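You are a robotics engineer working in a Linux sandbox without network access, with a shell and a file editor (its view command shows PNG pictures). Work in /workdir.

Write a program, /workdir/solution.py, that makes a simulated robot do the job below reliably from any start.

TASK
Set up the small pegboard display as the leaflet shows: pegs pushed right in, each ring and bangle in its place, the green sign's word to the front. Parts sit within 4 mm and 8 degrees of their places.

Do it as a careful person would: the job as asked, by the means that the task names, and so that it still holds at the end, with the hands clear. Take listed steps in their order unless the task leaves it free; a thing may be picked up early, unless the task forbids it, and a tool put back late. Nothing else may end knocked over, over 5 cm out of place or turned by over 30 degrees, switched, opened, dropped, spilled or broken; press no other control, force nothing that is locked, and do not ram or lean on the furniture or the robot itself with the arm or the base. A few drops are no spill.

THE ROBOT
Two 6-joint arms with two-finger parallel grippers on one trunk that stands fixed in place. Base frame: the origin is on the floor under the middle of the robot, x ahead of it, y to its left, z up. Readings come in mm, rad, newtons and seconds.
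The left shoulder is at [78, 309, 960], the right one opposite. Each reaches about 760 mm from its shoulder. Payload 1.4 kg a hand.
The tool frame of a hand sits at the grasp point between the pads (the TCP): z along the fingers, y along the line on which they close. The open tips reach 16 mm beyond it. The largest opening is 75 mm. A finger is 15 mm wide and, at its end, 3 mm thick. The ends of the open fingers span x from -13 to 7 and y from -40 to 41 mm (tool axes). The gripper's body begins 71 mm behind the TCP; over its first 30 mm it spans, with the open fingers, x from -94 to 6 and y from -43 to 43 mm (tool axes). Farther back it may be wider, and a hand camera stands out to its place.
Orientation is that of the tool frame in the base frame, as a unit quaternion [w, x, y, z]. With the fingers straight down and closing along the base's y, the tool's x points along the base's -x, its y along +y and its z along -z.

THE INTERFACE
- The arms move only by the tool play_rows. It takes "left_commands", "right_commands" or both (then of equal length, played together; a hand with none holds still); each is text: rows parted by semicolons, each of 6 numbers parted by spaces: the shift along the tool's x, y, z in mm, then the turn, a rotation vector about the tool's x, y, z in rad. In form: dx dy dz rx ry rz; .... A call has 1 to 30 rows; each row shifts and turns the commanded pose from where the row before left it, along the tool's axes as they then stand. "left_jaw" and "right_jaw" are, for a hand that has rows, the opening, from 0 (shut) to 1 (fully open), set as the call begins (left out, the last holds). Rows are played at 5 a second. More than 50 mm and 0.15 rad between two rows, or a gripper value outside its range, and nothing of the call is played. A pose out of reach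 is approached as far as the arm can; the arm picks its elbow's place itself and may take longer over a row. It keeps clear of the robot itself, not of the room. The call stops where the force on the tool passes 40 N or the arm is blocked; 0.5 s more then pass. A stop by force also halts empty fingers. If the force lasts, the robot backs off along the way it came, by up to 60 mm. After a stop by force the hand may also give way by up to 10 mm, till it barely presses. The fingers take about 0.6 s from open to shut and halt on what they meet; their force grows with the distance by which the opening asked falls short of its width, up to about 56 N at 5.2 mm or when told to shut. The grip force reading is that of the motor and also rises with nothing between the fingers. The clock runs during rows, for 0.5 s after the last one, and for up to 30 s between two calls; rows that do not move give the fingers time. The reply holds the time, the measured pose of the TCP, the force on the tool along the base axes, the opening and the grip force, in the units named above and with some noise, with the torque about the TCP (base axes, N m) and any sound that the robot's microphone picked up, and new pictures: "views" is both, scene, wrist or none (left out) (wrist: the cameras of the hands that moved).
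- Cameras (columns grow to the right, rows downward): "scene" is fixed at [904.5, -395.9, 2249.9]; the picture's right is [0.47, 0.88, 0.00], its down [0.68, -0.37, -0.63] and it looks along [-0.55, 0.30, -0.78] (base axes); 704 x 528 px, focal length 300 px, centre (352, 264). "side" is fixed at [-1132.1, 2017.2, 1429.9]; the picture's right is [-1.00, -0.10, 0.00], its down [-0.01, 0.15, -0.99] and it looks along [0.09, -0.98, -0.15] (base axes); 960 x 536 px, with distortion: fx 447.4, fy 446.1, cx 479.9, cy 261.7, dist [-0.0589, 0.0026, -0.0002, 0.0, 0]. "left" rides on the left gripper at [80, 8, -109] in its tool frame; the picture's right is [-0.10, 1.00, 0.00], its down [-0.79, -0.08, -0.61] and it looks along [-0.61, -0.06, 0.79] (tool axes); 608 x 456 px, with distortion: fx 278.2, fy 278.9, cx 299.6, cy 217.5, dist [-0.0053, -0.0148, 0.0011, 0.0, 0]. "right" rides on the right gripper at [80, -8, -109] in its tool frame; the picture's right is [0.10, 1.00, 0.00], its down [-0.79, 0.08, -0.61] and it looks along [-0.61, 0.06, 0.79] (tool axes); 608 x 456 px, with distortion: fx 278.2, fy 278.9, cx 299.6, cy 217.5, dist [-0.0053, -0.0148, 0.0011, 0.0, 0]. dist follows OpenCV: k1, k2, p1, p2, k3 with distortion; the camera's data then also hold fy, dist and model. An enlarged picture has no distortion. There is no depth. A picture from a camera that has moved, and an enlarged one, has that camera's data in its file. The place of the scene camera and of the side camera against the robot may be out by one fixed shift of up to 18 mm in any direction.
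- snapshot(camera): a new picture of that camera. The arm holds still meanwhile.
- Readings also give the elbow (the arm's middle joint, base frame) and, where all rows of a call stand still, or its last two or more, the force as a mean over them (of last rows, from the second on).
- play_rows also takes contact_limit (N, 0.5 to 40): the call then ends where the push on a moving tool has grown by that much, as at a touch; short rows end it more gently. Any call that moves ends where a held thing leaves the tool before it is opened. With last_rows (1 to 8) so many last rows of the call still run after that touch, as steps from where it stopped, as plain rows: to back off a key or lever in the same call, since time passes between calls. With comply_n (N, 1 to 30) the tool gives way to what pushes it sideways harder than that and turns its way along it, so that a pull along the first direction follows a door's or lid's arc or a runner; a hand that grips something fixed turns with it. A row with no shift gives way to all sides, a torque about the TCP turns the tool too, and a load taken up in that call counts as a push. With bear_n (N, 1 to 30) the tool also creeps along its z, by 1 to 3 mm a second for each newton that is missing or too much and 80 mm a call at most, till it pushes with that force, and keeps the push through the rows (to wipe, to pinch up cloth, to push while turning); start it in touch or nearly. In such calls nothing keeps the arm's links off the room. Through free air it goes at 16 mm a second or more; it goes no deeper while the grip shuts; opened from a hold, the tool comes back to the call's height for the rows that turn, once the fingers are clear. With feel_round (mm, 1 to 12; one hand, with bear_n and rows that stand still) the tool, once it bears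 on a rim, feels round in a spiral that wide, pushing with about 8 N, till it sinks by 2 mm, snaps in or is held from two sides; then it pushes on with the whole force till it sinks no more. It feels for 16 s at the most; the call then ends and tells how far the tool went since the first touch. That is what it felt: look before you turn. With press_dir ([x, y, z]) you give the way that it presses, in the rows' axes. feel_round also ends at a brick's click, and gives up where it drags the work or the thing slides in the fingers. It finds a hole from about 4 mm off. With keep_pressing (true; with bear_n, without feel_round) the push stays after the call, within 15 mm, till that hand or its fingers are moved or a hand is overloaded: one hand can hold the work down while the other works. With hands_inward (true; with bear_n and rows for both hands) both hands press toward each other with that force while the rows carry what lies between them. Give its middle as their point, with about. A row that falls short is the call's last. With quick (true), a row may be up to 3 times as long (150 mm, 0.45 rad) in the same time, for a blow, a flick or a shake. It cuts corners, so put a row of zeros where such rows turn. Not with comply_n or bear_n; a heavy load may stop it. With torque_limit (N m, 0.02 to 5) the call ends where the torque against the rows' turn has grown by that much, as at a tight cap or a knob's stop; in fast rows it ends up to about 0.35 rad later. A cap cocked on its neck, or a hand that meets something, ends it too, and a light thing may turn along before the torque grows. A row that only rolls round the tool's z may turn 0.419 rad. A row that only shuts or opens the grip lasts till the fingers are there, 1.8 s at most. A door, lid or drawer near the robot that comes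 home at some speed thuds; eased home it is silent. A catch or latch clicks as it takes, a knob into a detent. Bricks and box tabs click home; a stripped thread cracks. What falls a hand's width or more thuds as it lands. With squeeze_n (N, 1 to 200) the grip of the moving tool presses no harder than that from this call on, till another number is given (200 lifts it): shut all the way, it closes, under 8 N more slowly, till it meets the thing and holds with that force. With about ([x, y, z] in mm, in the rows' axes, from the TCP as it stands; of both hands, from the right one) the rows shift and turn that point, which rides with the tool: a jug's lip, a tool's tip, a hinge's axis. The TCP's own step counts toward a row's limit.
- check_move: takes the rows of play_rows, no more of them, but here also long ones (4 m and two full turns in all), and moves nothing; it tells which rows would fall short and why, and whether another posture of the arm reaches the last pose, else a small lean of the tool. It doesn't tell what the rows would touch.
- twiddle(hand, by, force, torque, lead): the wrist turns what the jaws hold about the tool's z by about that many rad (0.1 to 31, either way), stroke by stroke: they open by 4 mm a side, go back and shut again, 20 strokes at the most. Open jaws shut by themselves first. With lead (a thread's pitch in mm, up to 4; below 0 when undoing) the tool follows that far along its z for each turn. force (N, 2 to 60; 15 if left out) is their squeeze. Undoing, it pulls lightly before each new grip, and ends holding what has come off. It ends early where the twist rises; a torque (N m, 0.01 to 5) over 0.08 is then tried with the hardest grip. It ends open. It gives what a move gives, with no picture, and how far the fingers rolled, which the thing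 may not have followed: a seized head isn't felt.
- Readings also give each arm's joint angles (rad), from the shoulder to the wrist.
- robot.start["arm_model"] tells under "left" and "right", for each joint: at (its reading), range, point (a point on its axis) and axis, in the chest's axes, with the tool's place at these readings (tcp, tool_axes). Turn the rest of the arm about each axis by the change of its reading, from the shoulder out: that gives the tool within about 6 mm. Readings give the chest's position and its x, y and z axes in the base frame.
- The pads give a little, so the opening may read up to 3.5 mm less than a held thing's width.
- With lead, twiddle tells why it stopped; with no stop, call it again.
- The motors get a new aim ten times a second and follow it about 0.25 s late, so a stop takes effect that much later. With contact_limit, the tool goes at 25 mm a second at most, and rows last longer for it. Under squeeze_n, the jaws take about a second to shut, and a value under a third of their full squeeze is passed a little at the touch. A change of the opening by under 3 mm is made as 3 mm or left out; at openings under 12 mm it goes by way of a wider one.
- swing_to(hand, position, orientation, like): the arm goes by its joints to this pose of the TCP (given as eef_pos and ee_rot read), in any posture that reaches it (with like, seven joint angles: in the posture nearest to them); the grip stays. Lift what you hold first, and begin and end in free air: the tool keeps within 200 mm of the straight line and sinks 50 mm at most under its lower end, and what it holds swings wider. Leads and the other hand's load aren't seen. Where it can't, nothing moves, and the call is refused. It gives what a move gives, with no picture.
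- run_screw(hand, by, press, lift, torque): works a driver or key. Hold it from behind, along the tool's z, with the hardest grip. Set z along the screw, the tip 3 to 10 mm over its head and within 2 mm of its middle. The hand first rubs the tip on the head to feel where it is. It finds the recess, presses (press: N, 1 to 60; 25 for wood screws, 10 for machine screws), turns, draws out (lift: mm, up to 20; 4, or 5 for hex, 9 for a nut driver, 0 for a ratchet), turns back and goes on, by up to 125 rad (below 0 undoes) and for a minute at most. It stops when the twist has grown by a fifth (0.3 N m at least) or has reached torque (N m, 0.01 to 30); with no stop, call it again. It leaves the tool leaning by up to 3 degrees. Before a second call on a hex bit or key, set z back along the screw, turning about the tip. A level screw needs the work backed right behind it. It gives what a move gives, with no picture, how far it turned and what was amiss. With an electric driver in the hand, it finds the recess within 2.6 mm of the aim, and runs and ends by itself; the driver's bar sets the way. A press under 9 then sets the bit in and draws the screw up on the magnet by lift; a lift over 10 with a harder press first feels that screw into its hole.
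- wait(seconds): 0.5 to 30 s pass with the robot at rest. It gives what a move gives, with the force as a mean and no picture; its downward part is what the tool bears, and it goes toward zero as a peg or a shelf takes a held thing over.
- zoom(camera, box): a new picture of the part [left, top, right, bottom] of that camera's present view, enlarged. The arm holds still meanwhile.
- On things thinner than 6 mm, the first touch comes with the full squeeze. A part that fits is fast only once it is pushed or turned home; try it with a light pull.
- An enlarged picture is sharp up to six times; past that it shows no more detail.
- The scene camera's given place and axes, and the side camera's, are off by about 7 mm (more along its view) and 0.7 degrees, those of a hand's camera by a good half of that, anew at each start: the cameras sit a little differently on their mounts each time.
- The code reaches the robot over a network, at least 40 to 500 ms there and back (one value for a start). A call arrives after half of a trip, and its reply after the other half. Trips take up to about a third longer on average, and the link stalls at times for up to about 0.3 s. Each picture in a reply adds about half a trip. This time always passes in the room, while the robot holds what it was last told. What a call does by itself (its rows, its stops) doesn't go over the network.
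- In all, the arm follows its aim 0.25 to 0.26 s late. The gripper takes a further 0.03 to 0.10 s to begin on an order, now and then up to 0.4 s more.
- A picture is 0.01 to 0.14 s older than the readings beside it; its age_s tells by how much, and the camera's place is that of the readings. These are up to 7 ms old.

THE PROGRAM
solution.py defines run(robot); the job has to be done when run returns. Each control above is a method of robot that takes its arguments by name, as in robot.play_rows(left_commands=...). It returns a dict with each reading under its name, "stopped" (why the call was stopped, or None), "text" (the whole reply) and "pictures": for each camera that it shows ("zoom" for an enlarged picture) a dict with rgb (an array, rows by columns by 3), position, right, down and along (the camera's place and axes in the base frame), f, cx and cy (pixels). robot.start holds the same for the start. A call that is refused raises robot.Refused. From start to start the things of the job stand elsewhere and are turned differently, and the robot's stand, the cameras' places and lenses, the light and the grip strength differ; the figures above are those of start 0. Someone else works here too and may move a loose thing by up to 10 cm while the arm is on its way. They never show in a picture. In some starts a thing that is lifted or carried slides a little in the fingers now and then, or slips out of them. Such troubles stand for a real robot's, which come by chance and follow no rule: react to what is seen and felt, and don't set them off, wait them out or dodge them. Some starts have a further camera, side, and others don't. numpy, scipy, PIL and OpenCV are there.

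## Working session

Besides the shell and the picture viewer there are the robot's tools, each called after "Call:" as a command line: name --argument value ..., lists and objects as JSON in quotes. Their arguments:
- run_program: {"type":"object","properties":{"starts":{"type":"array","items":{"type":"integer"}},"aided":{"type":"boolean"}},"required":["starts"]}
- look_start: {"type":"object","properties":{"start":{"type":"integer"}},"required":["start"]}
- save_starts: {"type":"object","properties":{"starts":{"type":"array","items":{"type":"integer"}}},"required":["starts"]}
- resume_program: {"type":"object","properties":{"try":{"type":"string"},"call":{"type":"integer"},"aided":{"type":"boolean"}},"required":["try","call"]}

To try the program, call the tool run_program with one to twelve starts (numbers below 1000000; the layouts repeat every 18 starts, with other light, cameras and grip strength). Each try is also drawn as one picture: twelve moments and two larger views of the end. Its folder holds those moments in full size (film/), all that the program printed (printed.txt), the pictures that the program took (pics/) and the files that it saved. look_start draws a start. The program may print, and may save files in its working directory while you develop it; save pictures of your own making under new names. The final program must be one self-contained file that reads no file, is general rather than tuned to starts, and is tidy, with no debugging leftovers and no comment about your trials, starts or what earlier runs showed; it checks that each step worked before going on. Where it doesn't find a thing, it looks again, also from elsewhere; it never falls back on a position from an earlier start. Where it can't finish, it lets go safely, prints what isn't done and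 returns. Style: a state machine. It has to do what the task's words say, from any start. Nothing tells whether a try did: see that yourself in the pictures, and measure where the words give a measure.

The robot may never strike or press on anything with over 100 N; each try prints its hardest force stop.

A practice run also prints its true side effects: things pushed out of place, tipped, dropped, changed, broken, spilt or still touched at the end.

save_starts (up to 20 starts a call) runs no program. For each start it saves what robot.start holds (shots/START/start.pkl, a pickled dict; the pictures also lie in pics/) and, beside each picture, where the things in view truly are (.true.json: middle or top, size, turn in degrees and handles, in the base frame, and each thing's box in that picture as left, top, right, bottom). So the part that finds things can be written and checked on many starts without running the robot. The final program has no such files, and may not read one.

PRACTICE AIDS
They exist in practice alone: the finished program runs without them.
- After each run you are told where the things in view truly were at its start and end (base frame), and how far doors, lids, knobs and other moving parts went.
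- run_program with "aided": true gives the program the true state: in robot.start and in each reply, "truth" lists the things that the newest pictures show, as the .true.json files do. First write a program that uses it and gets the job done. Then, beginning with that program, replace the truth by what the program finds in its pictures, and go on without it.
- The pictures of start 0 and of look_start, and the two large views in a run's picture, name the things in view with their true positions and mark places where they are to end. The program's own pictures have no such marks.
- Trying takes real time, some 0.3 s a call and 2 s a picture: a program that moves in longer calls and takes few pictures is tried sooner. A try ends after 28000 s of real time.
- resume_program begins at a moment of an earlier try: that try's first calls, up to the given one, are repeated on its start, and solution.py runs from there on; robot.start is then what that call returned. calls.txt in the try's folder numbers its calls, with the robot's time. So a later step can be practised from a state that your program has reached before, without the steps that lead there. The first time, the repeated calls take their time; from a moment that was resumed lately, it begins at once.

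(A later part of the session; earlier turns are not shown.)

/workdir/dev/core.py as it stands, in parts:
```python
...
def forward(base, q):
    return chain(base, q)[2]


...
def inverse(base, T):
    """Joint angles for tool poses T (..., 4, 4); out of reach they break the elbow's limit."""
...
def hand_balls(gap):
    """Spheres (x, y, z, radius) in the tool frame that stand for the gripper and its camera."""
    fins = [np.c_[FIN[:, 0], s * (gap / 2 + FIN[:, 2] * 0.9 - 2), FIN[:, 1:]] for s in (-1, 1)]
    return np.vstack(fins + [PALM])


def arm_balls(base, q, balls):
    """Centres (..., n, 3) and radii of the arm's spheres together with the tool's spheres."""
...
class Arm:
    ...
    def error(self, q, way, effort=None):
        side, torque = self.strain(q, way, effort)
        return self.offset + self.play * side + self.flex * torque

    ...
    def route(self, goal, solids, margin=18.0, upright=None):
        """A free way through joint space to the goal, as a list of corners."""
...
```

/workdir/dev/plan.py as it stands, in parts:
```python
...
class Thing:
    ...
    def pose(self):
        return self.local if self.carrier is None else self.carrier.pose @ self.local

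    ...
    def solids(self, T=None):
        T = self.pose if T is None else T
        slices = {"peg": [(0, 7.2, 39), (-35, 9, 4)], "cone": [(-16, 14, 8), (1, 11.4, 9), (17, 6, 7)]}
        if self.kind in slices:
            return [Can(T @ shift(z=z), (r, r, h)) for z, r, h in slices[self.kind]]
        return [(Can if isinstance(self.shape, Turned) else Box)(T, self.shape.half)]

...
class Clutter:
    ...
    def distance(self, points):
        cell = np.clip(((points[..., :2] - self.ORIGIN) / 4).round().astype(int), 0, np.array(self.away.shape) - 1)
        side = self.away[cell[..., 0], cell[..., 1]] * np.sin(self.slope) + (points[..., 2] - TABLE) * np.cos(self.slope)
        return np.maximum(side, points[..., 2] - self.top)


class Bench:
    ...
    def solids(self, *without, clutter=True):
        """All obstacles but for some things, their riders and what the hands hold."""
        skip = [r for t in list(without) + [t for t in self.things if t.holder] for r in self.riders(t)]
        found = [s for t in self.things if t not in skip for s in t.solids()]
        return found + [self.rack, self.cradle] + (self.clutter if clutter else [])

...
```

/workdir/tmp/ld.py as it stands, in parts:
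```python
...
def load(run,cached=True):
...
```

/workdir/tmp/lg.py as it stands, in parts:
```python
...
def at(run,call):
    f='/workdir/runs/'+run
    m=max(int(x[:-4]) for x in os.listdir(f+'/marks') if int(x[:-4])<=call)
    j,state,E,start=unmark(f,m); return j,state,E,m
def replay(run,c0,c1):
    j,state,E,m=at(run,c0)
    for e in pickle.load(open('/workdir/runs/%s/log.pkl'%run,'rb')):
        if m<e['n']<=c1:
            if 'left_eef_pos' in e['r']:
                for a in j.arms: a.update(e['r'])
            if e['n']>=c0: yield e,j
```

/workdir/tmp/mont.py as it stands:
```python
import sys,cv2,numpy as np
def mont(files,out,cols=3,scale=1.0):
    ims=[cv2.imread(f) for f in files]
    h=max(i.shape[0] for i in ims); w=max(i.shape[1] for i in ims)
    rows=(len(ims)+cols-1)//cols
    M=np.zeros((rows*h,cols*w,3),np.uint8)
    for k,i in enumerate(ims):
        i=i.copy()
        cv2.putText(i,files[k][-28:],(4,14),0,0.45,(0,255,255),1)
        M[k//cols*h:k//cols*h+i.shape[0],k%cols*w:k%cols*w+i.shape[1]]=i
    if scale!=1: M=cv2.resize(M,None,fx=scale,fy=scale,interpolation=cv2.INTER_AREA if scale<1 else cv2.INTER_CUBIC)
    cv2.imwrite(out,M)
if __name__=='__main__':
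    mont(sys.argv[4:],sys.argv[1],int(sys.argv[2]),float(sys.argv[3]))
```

```bash
cd /workdir; cat dev/cal.py; cat tmp/lg.py; cat tmp/dry.py; cat tmp/ow.py; ls runs/036_start11 runs/036_start11/film; tail -30 runs/036_start11/log.txt
```

```text
from core import *
#BEGIN


# ---------------------------------------------------------------- pictures

class View:
    """A picture of a hand camera with the arm's state at that moment."""

    def __init__(self, arm, picture):
        self.arm, self.read, self.way, self.gap = arm, arm.read, arm.way, arm.gap
        self.effort = arm.effort(arm.read)
        self.rgb = np.ascontiguousarray(picture["rgb"][..., :3])
        self.size = np.array(self.rgb.shape[1::-1])
        self.f = np.array([picture["f"], picture.get("fy", picture["f"])])
        self.centre = np.array([picture["cx"], picture["cy"]])
        self.dist = np.array(picture.get("dist", np.zeros(5)), float)
        self.wobble, self.blurs = np.zeros(6), {}
        self.place()
        self.open = self.free()

    def blurred(self, sigma):
        sigma = max(round(sigma * 2) / 2, 0.5)
        if sigma not in self.blurs:
            self.blurs = {sigma: cv2.GaussianBlur(self.rgb.astype(np.float32), (0, 0), sigma)}
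        return self.blurs[sigma]

    def place(self):
        self.q = self.read + self.arm.error(self.read, self.way, self.effort) + self.wobble
        self.tool = forward(self.arm.base, self.q)
        self.pose = self.tool @ self.arm.mount
        self.eye = self.pose[:3, 3]

    def project(self, points):
        """Pixels of points in the base frame; points behind the camera land far outside."""
        local = (np.asarray(points) - self.eye) @ self.pose[:3, :3]
        x = local[..., :2] / np.maximum(local[..., 2:], 1e-3)
        r = np.minimum((x ** 2).sum(-1, keepdims=True), 2.5)
        k1, k2, p1, p2, _ = self.dist
        cross = 2 * x[..., :1] * x[..., 1:]
        x = x * (1 + k1 * r + k2 * r * r) + cross * [p1, p2] + (r + 2 * np.minimum(x * x, 2.5)) * [p2, p1]
        return x * self.f + self.centre

    def normalised(self, pixels):
        K = np.array([[self.f[0], 0, self.centre[0]], [0, self.f[1], self.centre[1]], [0, 0, 1]])
        return cv2.undistortPoints(np.reshape(pixels, (-1, 1, 2)).astype(float), K, self.dist)[:, 0]

    def rays(self, pixels):
        return unit(np.c_[self.normalised(pixels), np.ones(len(pixels))] @ self.pose[:3, :3].T)

    def on_plane(self, pixels, z):
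        rays = self.rays(pixels)
        return self.eye + rays * ((z - self.eye[2]) / np.minimum(rays[:, 2], -1e-3))[:, None]

    def free(self, grow=3.0):
        """Mask of the pixels that the own gripper leaves free; grow is a margin in mm."""
        mask = np.full(self.rgb.shape[:2], 255, np.uint8)
        half = self.gap / 2
        tip = [(6, 0, 16), (6, 3.5, 16), (-7, 0, 16), (-7, 3.5, 16)]
        neck = [(6, 0, -10), (6, 8, -10), (-21, 0, -10), (-21, 6, -10)]
        waist = [(6, 0, -34), (6, 14, -34), (-40, 0, -34), (-40, 10, -34)]
        root = [(6, 0, -52), (6, 22, -52), (-63, 0, -52), (-63, 18, -52), (6, 28, -71), (-94, 0, -60), (-94, 28, -71)]
        solids = [[(x, s * (half + y), z) for x, y, z in part] for s in (-1, 1)
                  for part in (tip + neck, neck + waist, waist + root)]
        solids.append([(x, y, z) for x in (6, -94) for y in (-half - 28, half + 28) for z in (-61, -78)])
        solids.append([(x, y, z) for x in (6, -94) for y in (-45, 45) for z in (-71, -105)])
        solids.append([(x, y, z) for x in (-12, -94) for y in (-34, 34) for z in (-91, -150)])
        corners = grow * np.array([(x, y, z) for x in (-1, 1) for y in (-1, 1) for z in (-1, 1)])
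        for solid in solids:
            points = apply(self.tool, (np.array(solid)[:, None] + corners).reshape(-1, 3))
            hull = cv2.convexHull(np.clip(self.project(points), -2e4, 2e4).round().astype(np.int32))
            cv2.fillConvexPoly(mask, hull, 0)
        return mask

    def sample(self, image, points, border=0):
        """Values of an image of this view at a grid of points in the base frame."""
        pixels = np.clip(self.project(points), -1e4, 1e4).astype(np.float32)
        return cv2.remap(image, pixels[..., 0], pixels[..., 1], cv2.INTER_LINEAR, borderValue=border)


def ground(x0, x1, y0, y1, step, z):
    x, y = np.meshgrid(np.arange(x0, x1, step), np.arange(y0, y1, step), indexing="ij")
    return np.stack([x, y, np.full(x.shape, float(z))], -1)


# ---------------------------------------------------------------- self-calibration

def features(view):
    """SIFT points of the picture as it looks from straight above: normalised pixels, descriptors, places."""
    grid = ground(100, 1100, -700, 700, 1.0, TABLE + 15)
    image = view.sample(cv2.cvtColor(view.rgb, cv2.COLOR_RGB2GRAY), grid)
    steep = (view.eye[2] - TABLE) / np.linalg.norm(grid - view.eye, axis=-1) > 0.42
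    mask = cv2.erode((view.sample(view.free(9.0), grid) > 250) * steep * np.uint8(255), np.ones((9, 9), np.uint8))
    sift = cv2.SIFT_create(1500, contrastThreshold=0.015, enable_precise_upscale=True)
    keys, descriptors = sift.detectAndCompute(image, mask)
    if len(keys) < 2:
        return np.zeros((0, 2)), np.zeros((0, 128), np.float32), np.zeros((0, 3))
    places = np.array([(100 + k.pt[1], -700 + k.pt[0], TABLE + 15) for k in keys])
    local = apply(inv(view.pose), places)
    return local[:, :2] / local[:, 2:], np.sqrt(descriptors / descriptors.sum(1, keepdims=True)), places


def directions(view, x):
    return unit(np.c_[x, np.ones(len(x))] @ view.pose[:3, :3].T)


def match(views, found, gate):
    """Pairs (view, point, view, point) that look alike and whose rays pass within the gate (rad)."""
    pairs = []
    for i, a in enumerate(views):
        for j, b in enumerate(views[:i]):
            if min(len(found[i][0]), len(found[j][0])) < 2:
                continue
            ra, rb = directions(a, found[i][0]), directions(b, found[j][0])
            plane = unit(np.cross(a.eye - b.eye, ra))
            likeness = np.where(np.abs(plane @ rb.T) < gate, found[i][1] @ found[j][1].T, 0)
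            best, rows = likeness.argmax(1), np.arange(len(ra))
            first, mutual = likeness[rows, best], likeness.argmax(0)[best] == rows
            likeness[rows, best] = 0
            good = mutual & (first > 0.9) & (1 - first < 0.55 * (1 - likeness.max(1)))
            good &= np.linalg.norm(found[i][2] - found[j][2][best], axis=1) < 250
            pairs += [(i, k, j, best[k]) for k in rows[good]]
    return pairs


def chains(pairs):
    """Joins pairs into tracks over several views."""
    track_of = {}
    for i, k, j, m in pairs:
        a, b = track_of.setdefault((i, k), {(i, k)}), track_of.setdefault((j, m), {(j, m)})
        if a is not b and not {v for v, _ in a} & {v for v, _ in b}:
            a |= b
            track_of.update({member: a for member in b})
    return [sorted(t) for t in {id(t): t for t in track_of.values()}.values() if len(t) > 1]


USUAL_PLAY = 0.002
USUAL_FLEX = np.array([0.8, 0.85, 0.4, 3.0, 3.5, 3.0]) / 1000
SPREAD = np.r_[[0.05] * 6, [0.0005] * 6, np.array([0.1, 0.2, 0.3, 0.7, 0.7, 0.7]) / 1000,
               [3.0, 3.0, 5.0], [0.006] * 3, [4.0] * 3, [0.006] * 2]
WOBBLE = 0.001


def adjust(views, found, tracks, scales, state):
    """Bundle adjustment of both arms' joint errors and camera mounts; returns the points and their misfit."""
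    arms = list(state)
    point = np.array([n for n, track in enumerate(tracks) for _ in track])
    seen_by = np.array([i for track in tracks for i, _ in track])
    x = np.array([found[i][0][k] for track in tracks for i, k in track])
    size = len(SPREAD) * len(arms)
    prior = 1 / np.r_[np.tile(SPREAD, len(arms)), np.full(6 * len(views), WOBBLE)] ** 2

    def total(values):
        out = np.zeros((len(tracks),) + values.shape[1:])
        np.add.at(out, point, values)
        return out

    weight = np.ones(len(x))
    for scale in scales:
        poses = np.array([v.pose for v in views])[seen_by]
        R, eye = poses[:, :3, :3], poses[:, :3, 3]
        ray = unit(np.einsum("nij,nj->ni", R, np.c_[x, np.ones(len(x))]))
        across = (np.eye(3) - ray[:, :, None] * ray[:, None, :]) * weight[:, None, None]
        pull = np.diag([0, 0, 1e-5])
        points = np.linalg.solve(total(across) + pull + 1e-9 * np.eye(3),
                                 total(across @ eye[..., None]) + pull @ [[0], [0], [TABLE]])[..., 0]
        arm = points[point] - eye
        local = np.einsum("nji,nj->ni", R, arm)
        depth = np.maximum(local[:, 2], 50)
        misfit = 278 * (x - local[:, :2] / depth[:, None])
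        lens = np.concatenate([np.broadcast_to(np.eye(2), (len(x), 2, 2)), -(local[:, :2] / depth[:, None])[..., None]], 2)
        by_point = 278 / depth[:, None, None] * lens @ R.transpose(0, 2, 1)
        by_view = np.concatenate([-by_point, np.cross(by_point, arm[:, None])], 2)
        sound = (local[:, 2] > 80) & (np.abs(points[point, 2] - TABLE - 120) < 150 + 3 * scale)
        weight = sound / (1 + (misfit ** 2).sum(1) / scale ** 2) ** 2 + 1e-6
        w = (weight * sound / max(0.5, 0.4 * scale) ** 2)[:, None, None]
        own = np.linalg.inv(total(w * by_point.transpose(0, 2, 1) @ by_point) + 1e-6 * np.eye(3))
        mixed = np.zeros((len(tracks), len(views), 6, 3))
        mixed[point, seen_by] = w * by_view.transpose(0, 2, 1) @ by_point
        mixed = mixed.reshape(len(tracks), -1, 3)
        reduced = mixed @ own
        H = -np.tensordot(reduced, mixed, ([0, 2], [0, 2]))
        g = -np.einsum("nij,nj->i", reduced, total((w * by_point * misfit[..., None]).sum(1)))
        A = np.zeros((6 * len(views), len(prior)))
        for i, view in enumerate(views):
            mine, rows = seen_by == i, slice(6 * i, 6 * i + 6)
            H[rows, rows] += np.einsum("nki,nkj->ij", w[mine] * by_view[mine], by_view[mine])
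            g[rows] += np.einsum("nki,nk->i", w[mine] * by_view[mine], misfit[mine])
            J, first = jacobian(view.arm.base, view.q, view.eye), arms.index(view.arm) * len(SPREAD)
            tilt = np.vstack([np.cross(np.eye(3)[:2], view.eye - view.arm.base[:3, 3]).T, np.eye(3, 2)])
            side, torque = view.arm.strain(view.read, view.way, view.effort)
            A[rows, first:first + len(SPREAD)] = np.c_[J, J * side, J * torque,
                                                       np.kron(np.eye(2), view.pose[:3, :3]), np.eye(6, 3), tilt]
            A[rows, size + 6 * i:size + 6 * i + 6] = J
        values = np.concatenate([state[a][0] for a in arms] + [v.wobble for v in views])
        values += np.linalg.solve(A.T @ H @ A + np.diag(prior), A.T @ g - prior * values)
        for a, new in zip(arms, np.split(values[:size], len(arms))):
            state[a][0] = new
            a.offset, a.play, a.flex = new[:6], USUAL_PLAY + new[6:12], USUAL_FLEX + new[12:18]
            a.mount = state[a][1] @ pose(rot(new[21:24]), new[18:21])
            a.base = a.stand @ pose(rot(np.r_[new[27:], 0]), new[24:27])
        for view, wobble in zip(views, values[size:].reshape(-1, 6)):
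            view.wobble = wobble
            view.place()
    good = sound & (np.linalg.norm(misfit, axis=1) < 1.5)
    return points[total(good * 1.0) >= 3], np.bincount(seen_by[good], minlength=len(views))


def calibrate(views):
    """Finds the arms' true kinematics from the survey; returns the points seen and the support of each view."""
    state = {v.arm: [np.zeros(len(SPREAD)), v.arm.mount] for v in views}
    found = [features(v) for v in views]
    pairs = match(views, found, 0.3)
    pairs = pairs[::len(pairs) // 4000 + 1]
    adjust(views, found, [[p[:2], p[2:]] for p in pairs], (60, 40, 25, 15, 10, 6, 4, 3, 2, 2), state)
    return adjust(views, found, chains(match(views, found, 0.012)), (4, 3, 2, 1.5, 1.2, 1, 1, 1), state)
"offline access to a run: job state at a mark and arm poses at calls"
import sys; sys.path.insert(0,'/workdir/dev')
from dbg import *
import os
def at(run,call):
    f='/workdir/runs/'+run
    m=max(int(x[:-4]) for x in os.listdir(f+'/marks') if int(x[:-4])<=call)
    j,state,E,start=unmark(f,m); return j,state,E,m
def replay(run,c0,c1):
    j,state,E,m=at(run,c0)
    for e in pickle.load(open('/workdir/runs/%s/log.pkl'%run,'rb')):
        if m<e['n']<=c1:
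            if 'left_eef_pos' in e['r']:
                for a in j.arms: a.update(e['r'])
            if e['n']>=c0: yield e,j
"dry run: ideal fake robot, perfect perception"
from ow import *
import job,act,core,traceback
from job import *
def send(s,commands,**o):
    COUNT[0]+=1
    commands=np.clip(commands,LOW+.004,HIGH-.004)
    s.rows(commands); q=commands[-1]; before=s.read
    r=q-s.bias-s.effort(q)/STIFFNESS; d=r-s.read; s.read=s.read+np.sign(d)*np.maximum(np.abs(d)-BAND,0)
    s.way=np.clip(s.way+(s.read-before)/.003,-1,1)
    if 'jaw' in o: s.gap=o['jaw']
    return True
COUNT=[0,0]
Arm.send=send
def pic(arm,points=None): COUNT[1]+=1
for m in(job,act): m.picture=pic; m.sight=lambda *a,**k:True
def holds(arm,grip): arm.gap=grip.width; return True
job.holds=holds
class J(Job):
    def __init__(s,L):
        s.bench,s.arms,_=world(L); s.steps=leaflet(s.bench)
        s.step = s.goal = s.like = s.meeting = s.trouble = s.missing = None
        s.course, s.aside, s.prepared, s.slides = None, None, False, 0
        s.exits={a:[] for a in s.arms}; s.log=[]
        for a in s.arms: a.read=a.to_read(parked(a)); a.command=forward(a.stand,a.read)
    def enter(s,state):
        t=time.time()
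        try: n=getattr(s,state.name.lower())()
        except Trouble as e:
            s.log.append('TROUBLE %s %s: %s @%s'%(state.name,s.step.thing.kind,e,[f.name for f in traceback.extract_tb(e.__traceback__)][1:])); pickle.dump((s.__dict__,state),open('dry%d.pkl'%L,'wb'))
            th=s.step.thing
            if s.aside is not None or state in(State.PREPARE,State.SLIDE): return None
            for a in s.arms: unload(a); s.exits[a]=[]; a.read=a.to_read(parked(a)); a.command=forward(a.stand,a.read)
            th.put(s.step.place,s.step.host); s.step.done=True; return State.CHOOSE
        th=s.step.thing if s.step else None
        if state is State.PICK and th.holder: s.log.append('| %s%s:%s%d'%('~' if s.aside is not None else '',th.kind,th.holder.name[0],GRIPS[th.family].index(th.grip)))
        if state is State.HAND_OVER: s.log.append('>')
        if state is State.SLIDE: s.log.append('slide%s'%spot_of(s.bench.foot.pose).round().tolist())
        if state is State.PLACE and not s.goal.final: s.log.append('rest%s'%th.pose[:2,3].round().astype(int).tolist())
        if time.time()-t>8: s.log.append('(%s %.0fs)'%(state.name,time.time()-t))
        if len(s.log)>150: return None
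        return n
for L in map(int,sys.argv[1:]):
    t0=time.time(); COUNT[:]=0,0; j=J(L)
    try: j.run(State.PREPARE)
    except Exception: traceback.print_exc()
    print('L%d'%L,' '.join(j.log).replace('TROUBLE','\n   TROUBLE'),COUNT,'%.0fs'%(time.time()-t0),flush=True)
"offline world"
from tr import *
from plan import *
def world(L):
    b,A,E=pickle.load(open('/workdir/tmp/w%d.pkl'%L,'rb'))
    for a in A: a.postures=easy_postures(a); a.read=park(a); a.way=np.zeros(6)
    return b,A,None
runs/036_start11:
calls.txt
film
film.png
log.pkl
log.txt
marks
pics
printed.txt
s0080.jpg
s0083.jpg
s0094.jpg
s0098.jpg
s0101.jpg
s0115.jpg
s0118.jpg
s0138.jpg
s0143.jpg
solution.py
static.pkl

runs/036_start11/film:
00_133s.png
01_140s.png
02_150s.png
03_167s.png
04_179s.png
05_189s.png
06_202s.png
07_215s.png
08_227s.png
09_256s.png
10_272s.png
11_275s.png
[85]   settle 0.51 in 1
[87]   grip left 61.2
[94]   sight foot   sup 1.00 n 206 d [ 1.1  0.2 -1.7] [-0.1  0.2  0.1] err [ 0.2 -2.6 -1.7]
[94]   foot [475.01 -35.43  12.05] goal [476.   -35.65  12.  ]
[94] PREPARE board 27s
[94] CHOOSE board 28s
[94] PICK board 28s
[98]   sight board   sup 0.71 n 42 d [-29.7   1.9  -0.2] [-0.1 -0.  -0.3] err [-29.1   1.3   0. ]
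[101]   sight board   sup 0.45 n 31 d [-29.7   1.7   0.3] [ 0.1 -0.   0.1] err [-28.8   1.4   0.2]
[106]   settle 0.53 in 4
[107]   grip left 17.8
[109]   by left 2
[109] CARRY board 44s
[111] PLACE board 47s
[115]   sight foot   sup 0.97 n 153 d [ 0.5  5.7 -0.1] [ 0.2 -0.2  0.4] err [ 0.5  3.1 -1.8]
[115]   sight board held  sup 0.94 n 298 d [ 0.8  0.6 -2.4] [-0.4  0.2 -0.2] err [ 0.6  1.2 -1.1]
[118]   sight foot   sup 1.00 n 167 d [-0.1 -1.2 -0.1] [0.2 0.  0.3] err [ 0.4  1.9 -1.9]
[118]   sight board held  sup 0.97 n 357 d [-0.2 -1.2  0.5] [ 0.2 -0.1 -0.1] err [ 0.5  1.2 -1.4]
[121]   settle 1.33 in 2
[138]   sight foot   sup 0.99 n 157 d [-6.2  4.6 -0. ] [ 0.2 -0.   0.9] err [ 1.   1.3 -1.9]
[138]   sight board   sup 0.97 n 375 d [-1.3 -0.5  0.8] [-0.2 -0.1 -0.3] err [ 0.7  1.2 -1.6]
[138]   misfit 1.2 mm 0.3 deg
[138] CHOOSE board 109s
[138] PICK peg 109s
[143]   sight peg   sup 1.00 n 27 d [-0.3  1.9  0.1] [ 0.  -0.   1.4] err [-0.   1.6  0.1]
[144]   ! left stopped in row 11 (left hand): the arm was blocked (hand on something outside); the commanded pose is now the measured one stops so far: 1 stopped in row 11 (left hand): the arm was blocked (hand on something outside); the commanded pose is now the measured one
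[144]   TROUBLE the left arm was stopped ['pick', 'approach', 'move']
[144] RECOVER peg 129s
[145]   ! left stopped in row 14 (left hand): the arm was blocked (hand on something outside); the commanded pose is now the measured one stops so far: 2 stopped in row 14 (left hand): the arm was blocked (hand on something outside); the commanded pose is now the measured one
[145]   TROUBLE the left arm was stopped ['recover', 'withdraw', 'move']
```

```bash
cd /workdir/tmp; export OMP_NUM_THREADS=1 OPENBLAS_NUM_THREADS=1; sed -n 139,146p ../runs/036_start11/calls.txt | cut -c1-260; cat > t1.py <<'E'
from lg import *
for e,j in replay('036_start11',138,145):
    a=j.arms[0]; b=j.bench.board.solids()[0]
    c,r=arm_balls(a.base,a.q,hand_balls(a.gap)); d=b.distance(c)-r; k=np.argsort(d)[:4]
    rows=e['kw'].get('left_commands','')
    print(e['n'],e['name'],len(rows.split(';')),a.q,a.pose[:3,3],a.force,k,d[k],e['r']['stopped'])
j,state,E,m=at('036_start11',138)
a=j.arms[0]
print(j.exits[a], a.q, j.bench.board.pose)
goal=np.array([-0.81,0.78,1.38,0.99,1.58,-0.96])
rt=a.route(goal,j.bench.solids()); print(np.array(rt))
P=[a.q]+list(rt)
for p,q in zip(P,P[1:]):
    for t in np.linspace(0,1,6)[1:]:
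        x=p+(q-p)*t; c,r=arm_balls(a.base,x,hand_balls(a.gap)); d=j.bench.board.solids()[0].distance(c)-r
        print(x,forward(a.base,x)[:3,3],d.argmin(),d.min().round())
E
python t1.py
```

```text
139 256.0 s play_rows
140 260.0 s play_rows
141 265.1 s play_rows
142 268.6 s play_rows
143 268.8 s zoom
144 271.7 s play_rows
145 275.2 s play_rows
139 play_rows 3 [-0.53  0.56  1.2   0.81  2.1   0.62] [461.64  -9.6  988.44] [ 3.11 -1.06  1.16] [26 25 28 27] [-5.79 -2.35  0.4   6.6 ] None
140 play_rows 1 [-0.53  0.56  1.21  0.81  2.1   0.62] [461.59  -9.46 988.81] [ 3.1 -1.1  0. ] [26 25 28 27] [-5.41 -1.97  0.78  6.98] None
141 play_rows 21 [-0.85  0.64  1.28  0.82  1.54 -0.9 ] [364.36 -94.27 916.12] [-2.5 -4.2 24.7] [38 42 23 41] [38.02 41.76 49.68 51.94] None
142 play_rows 14 [-0.85  0.63  1.29  0.79  1.53 -0.91] [367.73 -99.67 923.17] [-5.61  0.8  12.38] [38 42 23 39] [40.32 45.23 53.62 55.36] None
143 zoom 1 [-0.85  0.63  1.29  0.79  1.53 -0.91] [367.73 -99.67 923.17] [-5.61  0.8  12.38] [38 42 23 39] [40.32 45.23 53.62 55.36] None
144 play_rows 14 [-0.86  0.6   1.34  0.71  1.51 -0.93] [ 371.86 -103.34  925.13] [-2.1  0.1  4.2] [38 42 23 39] [41.52 46.94 55.23 55.75] stopped in row 11 (left hand): the arm was blocked (hand on something outside); the commanded pose is now the measured one
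145 play_rows 16 [-0.85  0.61  1.32  0.74  1.52 -0.94] [ 371.84 -104.61  926.6 ] [ 0.1 -1.3  3.4] [38 42 23 39] [41.13 46.6  54.78 55.34] stopped in row 14 (left hand): the arm was blocked (hand on something outside); the commanded pose is now the measured one
[] [-0.53  0.56  1.2   0.83  2.12  0.62] [[  0.97  -0.23  -0.   475.79]
 [  0.23   0.97  -0.   -25.71]
 [  0.     0.     1.   862.37]
 [  0.     0.     0.     1.  ]]
[[-0.4   0.27  1.31  0.91  1.56 -0.11]
 [-0.32  0.19  1.69  0.68  1.3  -0.47]
 [-0.45 -0.08  1.72  1.    0.86 -0.25]
 [-0.81  0.78  1.38  0.99  1.58 -0.96]]
[-0.51  0.5   1.22  0.85  2.    0.47] [ 460.9    14.77 1003.43] 26 13.0
[-0.48  0.44  1.24  0.86  1.89  0.33] [ 464.33   41.21 1017.34] 11 26.0
[-0.45  0.38  1.27  0.88  1.78  0.18] [ 466.28   67.57 1031.67] 11 38.0
[-0.43  0.33  1.29  0.89  1.67  0.03] [ 466.88   93.83 1046.31] 11 53.0
[-0.4   0.27  1.31  0.91  1.56 -0.11] [ 466.21  120.07 1061.23] 11 68.0
[-0.38  0.25  1.39  0.86  1.51 -0.18] [ 468.09  133.62 1046.11] 11 55.0
[-0.37  0.24  1.46  0.81  1.46 -0.26] [ 468.88  147.53 1031.04] 11 44.0
[-0.35  0.22  1.54  0.77  1.4  -0.33] [ 468.55  161.77 1016.05] 11 42.0
[-0.33  0.21  1.61  0.72  1.35 -0.4 ] [ 467.09  176.29 1001.22] 13 48.0
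[-0.32  0.19  1.69  0.68  1.3  -0.47] [464.48 191.08 986.6 ] 15 57.0
[-0.34  0.14  1.7   0.74  1.21 -0.43] [ 447.71  202.05 1001.16] 15 70.0
[-0.37  0.08  1.7   0.81  1.12 -0.38] [ 430.42  213.94 1016.51] 13 87.0
[-0.4   0.03  1.71  0.87  1.03 -0.34] [ 412.74  226.63 1032.63] 13 108.0
[-0.43 -0.02  1.72  0.94  0.95 -0.3 ] [ 394.77  239.98 1049.46] 13 131.0
[-0.45 -0.08  1.72  1.    0.86 -0.25] [ 376.61  253.84 1066.96] 12 155.0
[-0.52  0.09  1.65  1.    1.   -0.39] [ 391.61  191.2  1021.87] 12 78.0
[-0.6   0.27  1.59  1.    1.15 -0.54] [391.98 128.76 974.01] 14 29.0
[-0.67  0.44  1.52  1.    1.29 -0.68] [378.66  69.55 924.71] 35 22.0
[-0.74  0.61  1.45  0.99  1.44 -0.82] [353.25  16.19 875.09] 38 15.0
[-0.81  0.78  1.38  0.99  1.58 -0.96] [317.85 -29.24 826.  ] 8 29.0
```

View /workdir/runs/036_start11/film/10_272s.png

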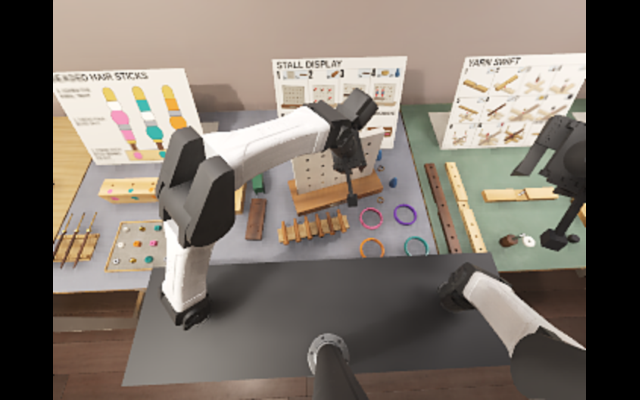

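```bash
cd /workdir/tmp; export OMP_NUM_THREADS=1 OPENBLAS_NUM_THREADS=1; cat > t1.py <<'E'
from lg import *
for e,j in replay('036_start11',112,142):
    a=j.arms[0]
    rows=e['kw'].get('left_commands','')
    print(e['n'],e['name'],len(rows.split(';')) if rows else '-',a.q,a.pose[:3,3].round(1),a.force,a.gap,e['kw'].get('left_jaw'))
j,state,E,m=at('036_start11',138)
a=j.arms[0]
print(a.bias,a.lag,a.forces)
log=pickle.load(open('/workdir/runs/036_start11/log.pkl','rb'))
T=None
for e in log:
    if e['n']==139: T=a.command.copy()
    if 139<=e['n']<=141:
        for row in e['kw']['left_commands'].split(';'):
            r=np.array(row.split(),float); T=T@pose(rot(r[3:]),r[:3]); q=inverse(a.stand,T); q=q-a.bias; q=q+a.error(q,0)
            c,rr=arm_balls(a.base,q,hand_balls(22)); d=j.bench.board.solids()[0].distance(c)-rr
            print(e['n'],q,forward(a.base,q)[:3,3].round(),d.argmin(),d.min().round())
E
python t1.py
```

```text
112 play_rows 21 [-0.57  0.56  1.12  0.82  2.14  0.59] [ 455.1  -38.4 1020. ] [-11.7   6.4 -10.2] 17.8 None
113 play_rows - [-0.57  0.56  1.12  0.82  2.14  0.59] [ 455.   -38.7 1020.4] [-5.2  2.8 -6.4] 17.8 None
114 play_rows - [-0.57  0.56  1.12  0.82  2.14  0.59] [ 455.   -38.8 1020.4] [-5.39  2.92 -7.39] 17.8 None
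115 snapshot - [-0.57  0.56  1.12  0.82  2.14  0.59] [ 455.   -38.8 1020.4] [-5.39  2.92 -7.39] 17.8 None
116 play_rows 6 [-0.53  0.63  1.06  0.83  2.16  0.63] [ 478.1  -29.6 1004.3] [-6.5  2.9 -6.9] 17.8 None
117 play_rows - [-0.53  0.63  1.06  0.83  2.16  0.63] [ 478.2  -29.6 1004.4] [-6.07  1.72 -6.62] 17.8 None
118 zoom - [-0.53  0.63  1.06  0.83  2.16  0.63] [ 478.2  -29.6 1004.4] [-6.07  1.72 -6.62] 17.8 None
119 play_rows 7 [-0.6   0.39  1.48  0.47  2.03  0.63] [ 454.4  -33.8 1006.2] [ 6.9 -3.2 -2.9] 17.8 None
120 play_rows 1 [-0.6   0.38  1.5   0.47  2.03  0.63] [ 451.2  -32.1 1005.2] [ 6.5 -2.5 -2.9] 17.8 None
121 play_rows 1 [-0.6   0.38  1.49  0.48  2.03  0.63] [ 449.6  -32.4 1005.3] [ 2.7 -0.6 -4.6] 17.8 None
122 play_rows 11 [-0.6   0.38  1.54  0.42  2.03  0.63] [450.3 -33.8 996.5] [ 1.8 -0.7 -0.9] 17.8 None
123 play_rows 14 [-0.6   0.36  1.58  0.42  2.03  0.62] [442.7 -28.5 990.3] [ 4.5 -3.3 -1.2] 17.8 None
124 play_rows 6 [-0.57  0.4   1.51  0.48  2.07  0.61] [449.7 -25.1 990.8] [-3.8 -0.3 -2.5] 17.8 None
125 play_rows 6 [-0.54  0.45  1.42  0.55  2.13  0.62] [460.2 -21.6 990.9] [-3.7  0.8 -5.4] 17.8 None
126 play_rows 2 [-0.52  0.51  1.35  0.6   2.16  0.62] [468.  -19.5 986.8] [-5.8  1.9 -6.1] 17.8 None
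127 play_rows 2 [-0.5   0.55  1.29  0.65  2.19  0.62] [473.9 -17.2 984.3] [-4.8  1.2 -6.9] 17.8 None
128 play_rows 2 [-0.5   0.58  1.25  0.69  2.18  0.62] [475.8 -19.1 980.9] [-2.2  2.3 -4.5] 17.8 None
129 play_rows 2 [-0.51  0.6   1.22  0.7   2.17  0.62] [476.7 -21.6 975.9] [-6.6  3.4 -6.8] 17.8 None
130 play_rows 6 [-0.52  0.62  1.19  0.73  2.16  0.62] [476.8 -22.7 975.5] [ 0.2  2.1 -2.3] 17.8 None
131 play_rows 6 [-0.52  0.62  1.2   0.73  2.16  0.62] [476.9 -22.8 974.6] [1.2 1.9 2.5] 17.8 None
132 play_rows 10 [-0.52  0.62  1.24  0.66  2.16  0.62] [479.5 -28.  965.8] [-1.2  2.9 -2.3] 17.8 None
133 play_rows 15 [-0.52  0.62  1.24  0.67  2.14  0.62] [478.1 -24.6 959.9] [-1.1  0.1 11.3] 17.8 None
134 play_rows 16 [-0.52  0.65  1.25  0.69  2.13  0.62] [475.4 -19.8 942.7] [ 2.82 -1.02 -1.07] 49.8 0.6666666666666666
135 play_rows 7 [-0.52  0.65  1.14  0.81  2.12  0.63] [473.8 -17.1 966.4] [-4.   0.6 -2.2] 49.8 None
136 play_rows 6 [-0.53  0.56  1.2   0.83  2.11  0.62] [455.6 -11.5 988.7] [ 5.4 -1.8  1.2] 49.8 None
137 play_rows - [-0.53  0.56  1.2   0.83  2.11  0.62] [455.5 -11.5 988.6] [ 5.39 -1.94  0.99] 49.8 None
138 zoom - [-0.53  0.56  1.2   0.83  2.11  0.62] [455.5 -11.5 988.6] [ 5.39 -1.94  0.99] 49.8 None
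139 play_rows 3 [-0.53  0.56  1.21  0.82  2.09  0.63] [461.5  -9.2 987. ] [ 3.11 -1.06  1.16] 22.0 0.29333333333333333
140 play_rows - [-0.53  0.56  1.21  0.82  2.09  0.63] [461.5  -9.1 987.3] [ 3.1 -1.1  0. ] 22.0 None
141 play_rows 21 [-0.85  0.64  1.28  0.82  1.54 -0.9 ] [364.  -93.9 914.8] [-2.5 -4.2 24.7] 20.8 None
142 play_rows 14 [-0.85  0.63  1.29  0.79  1.53 -0.9 ] [367.3 -99.3 921.7] [-5.61  0.8  12.38] 21.6 None
[-0.   -0.   -0.01  0.01 -0.01  0.  ] [-0.   -0.02  0.01  0.    0.01 -0.02] {}
139 [-0.53  0.56  1.2   0.83  2.12  0.62] [455. -13. 990.] 26 -4.0
139 [-0.53  0.56  1.2   0.83  2.12  0.62] [455. -13. 990.] 26 -4.0
139 [-0.53  0.56  1.2   0.83  2.12  0.62] [455. -13. 990.] 26 -4.0Traceback (most recent call last):
  File "/workdir/tmp/t1.py", line 14, in <module>
    for row in e['kw']['left_commands'].split(';'):
               ~~~~~~~^^^^^^^^^^^^^^^^^
KeyError: 'left_commands'
```

```bash
cd /workdir/tmp; export OMP_NUM_THREADS=1 OPENBLAS_NUM_THREADS=1; cat > t1.py <<'E'
from lg import *
j,state,E,m=at('036_start11',138)
a=j.arms[0]
log=pickle.load(open('/workdir/runs/036_start11/log.pkl','rb'))
T=None
for e in log:
    if e['n']==139: T=a.command.copy()
    if 139<=e['n']<=141 and 'left_commands' in e['kw']:
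        for row in e['kw']['left_commands'].split(';'):
            r=np.array(row.split(),float); T=T@pose(rot(r[3:]),r[:3]); q=inverse(a.stand,T); q=q-a.bias; q=q+a.error(q,0)
            c,rr=arm_balls(a.base,q,hand_balls(22)); d=j.bench.board.solids()[0].distance(c)-rr
            print(e['n'],q,forward(a.base,q)[:3,3].round(),d.argmin(),d.min().round())
E
python t1.py; cd ../runs/036_start11/film; python ../../../tmp/mont.py /workdir/tmp/m.png 3 1.0 09* 10* 11*
```

```text
139 [-0.53  0.56  1.2   0.83  2.12  0.62] [455. -13. 990.] 26 -4.0
139 [-0.53  0.56  1.2   0.83  2.12  0.62] [455. -13. 990.] 26 -4.0
139 [-0.53  0.56  1.2   0.83  2.12  0.62] [455. -13. 990.] 26 -4.0
141 [-0.56  0.54  1.21  0.8   2.08  0.58] [452. -23. 997.] 26 3.0
141 [-0.6   0.53  1.2   0.79  2.07  0.53] [ 440.  -39. 1001.] 26 16.0
141 [-0.67  0.52  1.2   0.79  2.05  0.46] [ 418.  -63. 1009.] 26 43.0
141 [-0.73  0.51  1.19  0.78  2.03  0.38] [ 395.  -86. 1016.] 26 72.0
141 [-0.75  0.54  1.2   0.8   2.02  0.33] [384. -87. 996.] 30 76.0
141 [-0.75  0.56  1.22  0.82  1.99  0.25] [378. -83. 980.] 51 75.0
141 [-0.76  0.57  1.23  0.83  1.96  0.16] [373. -80. 966.] 51 70.0
141 [-0.76  0.59  1.24  0.84  1.93  0.07] [368. -76. 953.] 35 65.0
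141 [-0.77  0.61  1.26  0.86  1.9  -0.02] [362. -72. 939.] 42 55.0
141 [-0.77  0.62  1.27  0.87  1.87 -0.11] [357. -69. 927.] 42 42.0
141 [-0.78  0.64  1.28  0.89  1.83 -0.2 ] [351. -65. 914.] 42 33.0
141 [-0.78  0.66  1.29  0.9   1.8  -0.29] [346. -61. 902.] 42 29.0
141 [-0.79  0.68  1.31  0.91  1.77 -0.39] [340. -56. 890.] 42 30.0
141 [-0.79  0.7   1.32  0.93  1.74 -0.48] [335. -52. 878.] 42 32.0
141 [-0.8   0.72  1.33  0.94  1.71 -0.58] [330. -47. 866.] 42 35.0
141 [-0.8   0.73  1.35  0.96  1.67 -0.67] [325. -43. 854.] 8 39.0
141 [-0.81  0.75  1.36  0.97  1.64 -0.77] [320. -37. 842.] 8 34.0
141 [-0.81  0.77  1.37  0.99  1.61 -0.87] [315. -32. 831.] 8 32.0
141 [-0.82  0.78  1.38  1.    1.59 -0.92] [313. -29. 825.] 8 32.0
141 [-0.82  0.79  1.39  1.    1.58 -0.95] [312. -27. 822.] 8 33.0
141 [-0.82  0.79  1.39  1.    1.57 -0.97] [311. -26. 820.] 8 33.0
```

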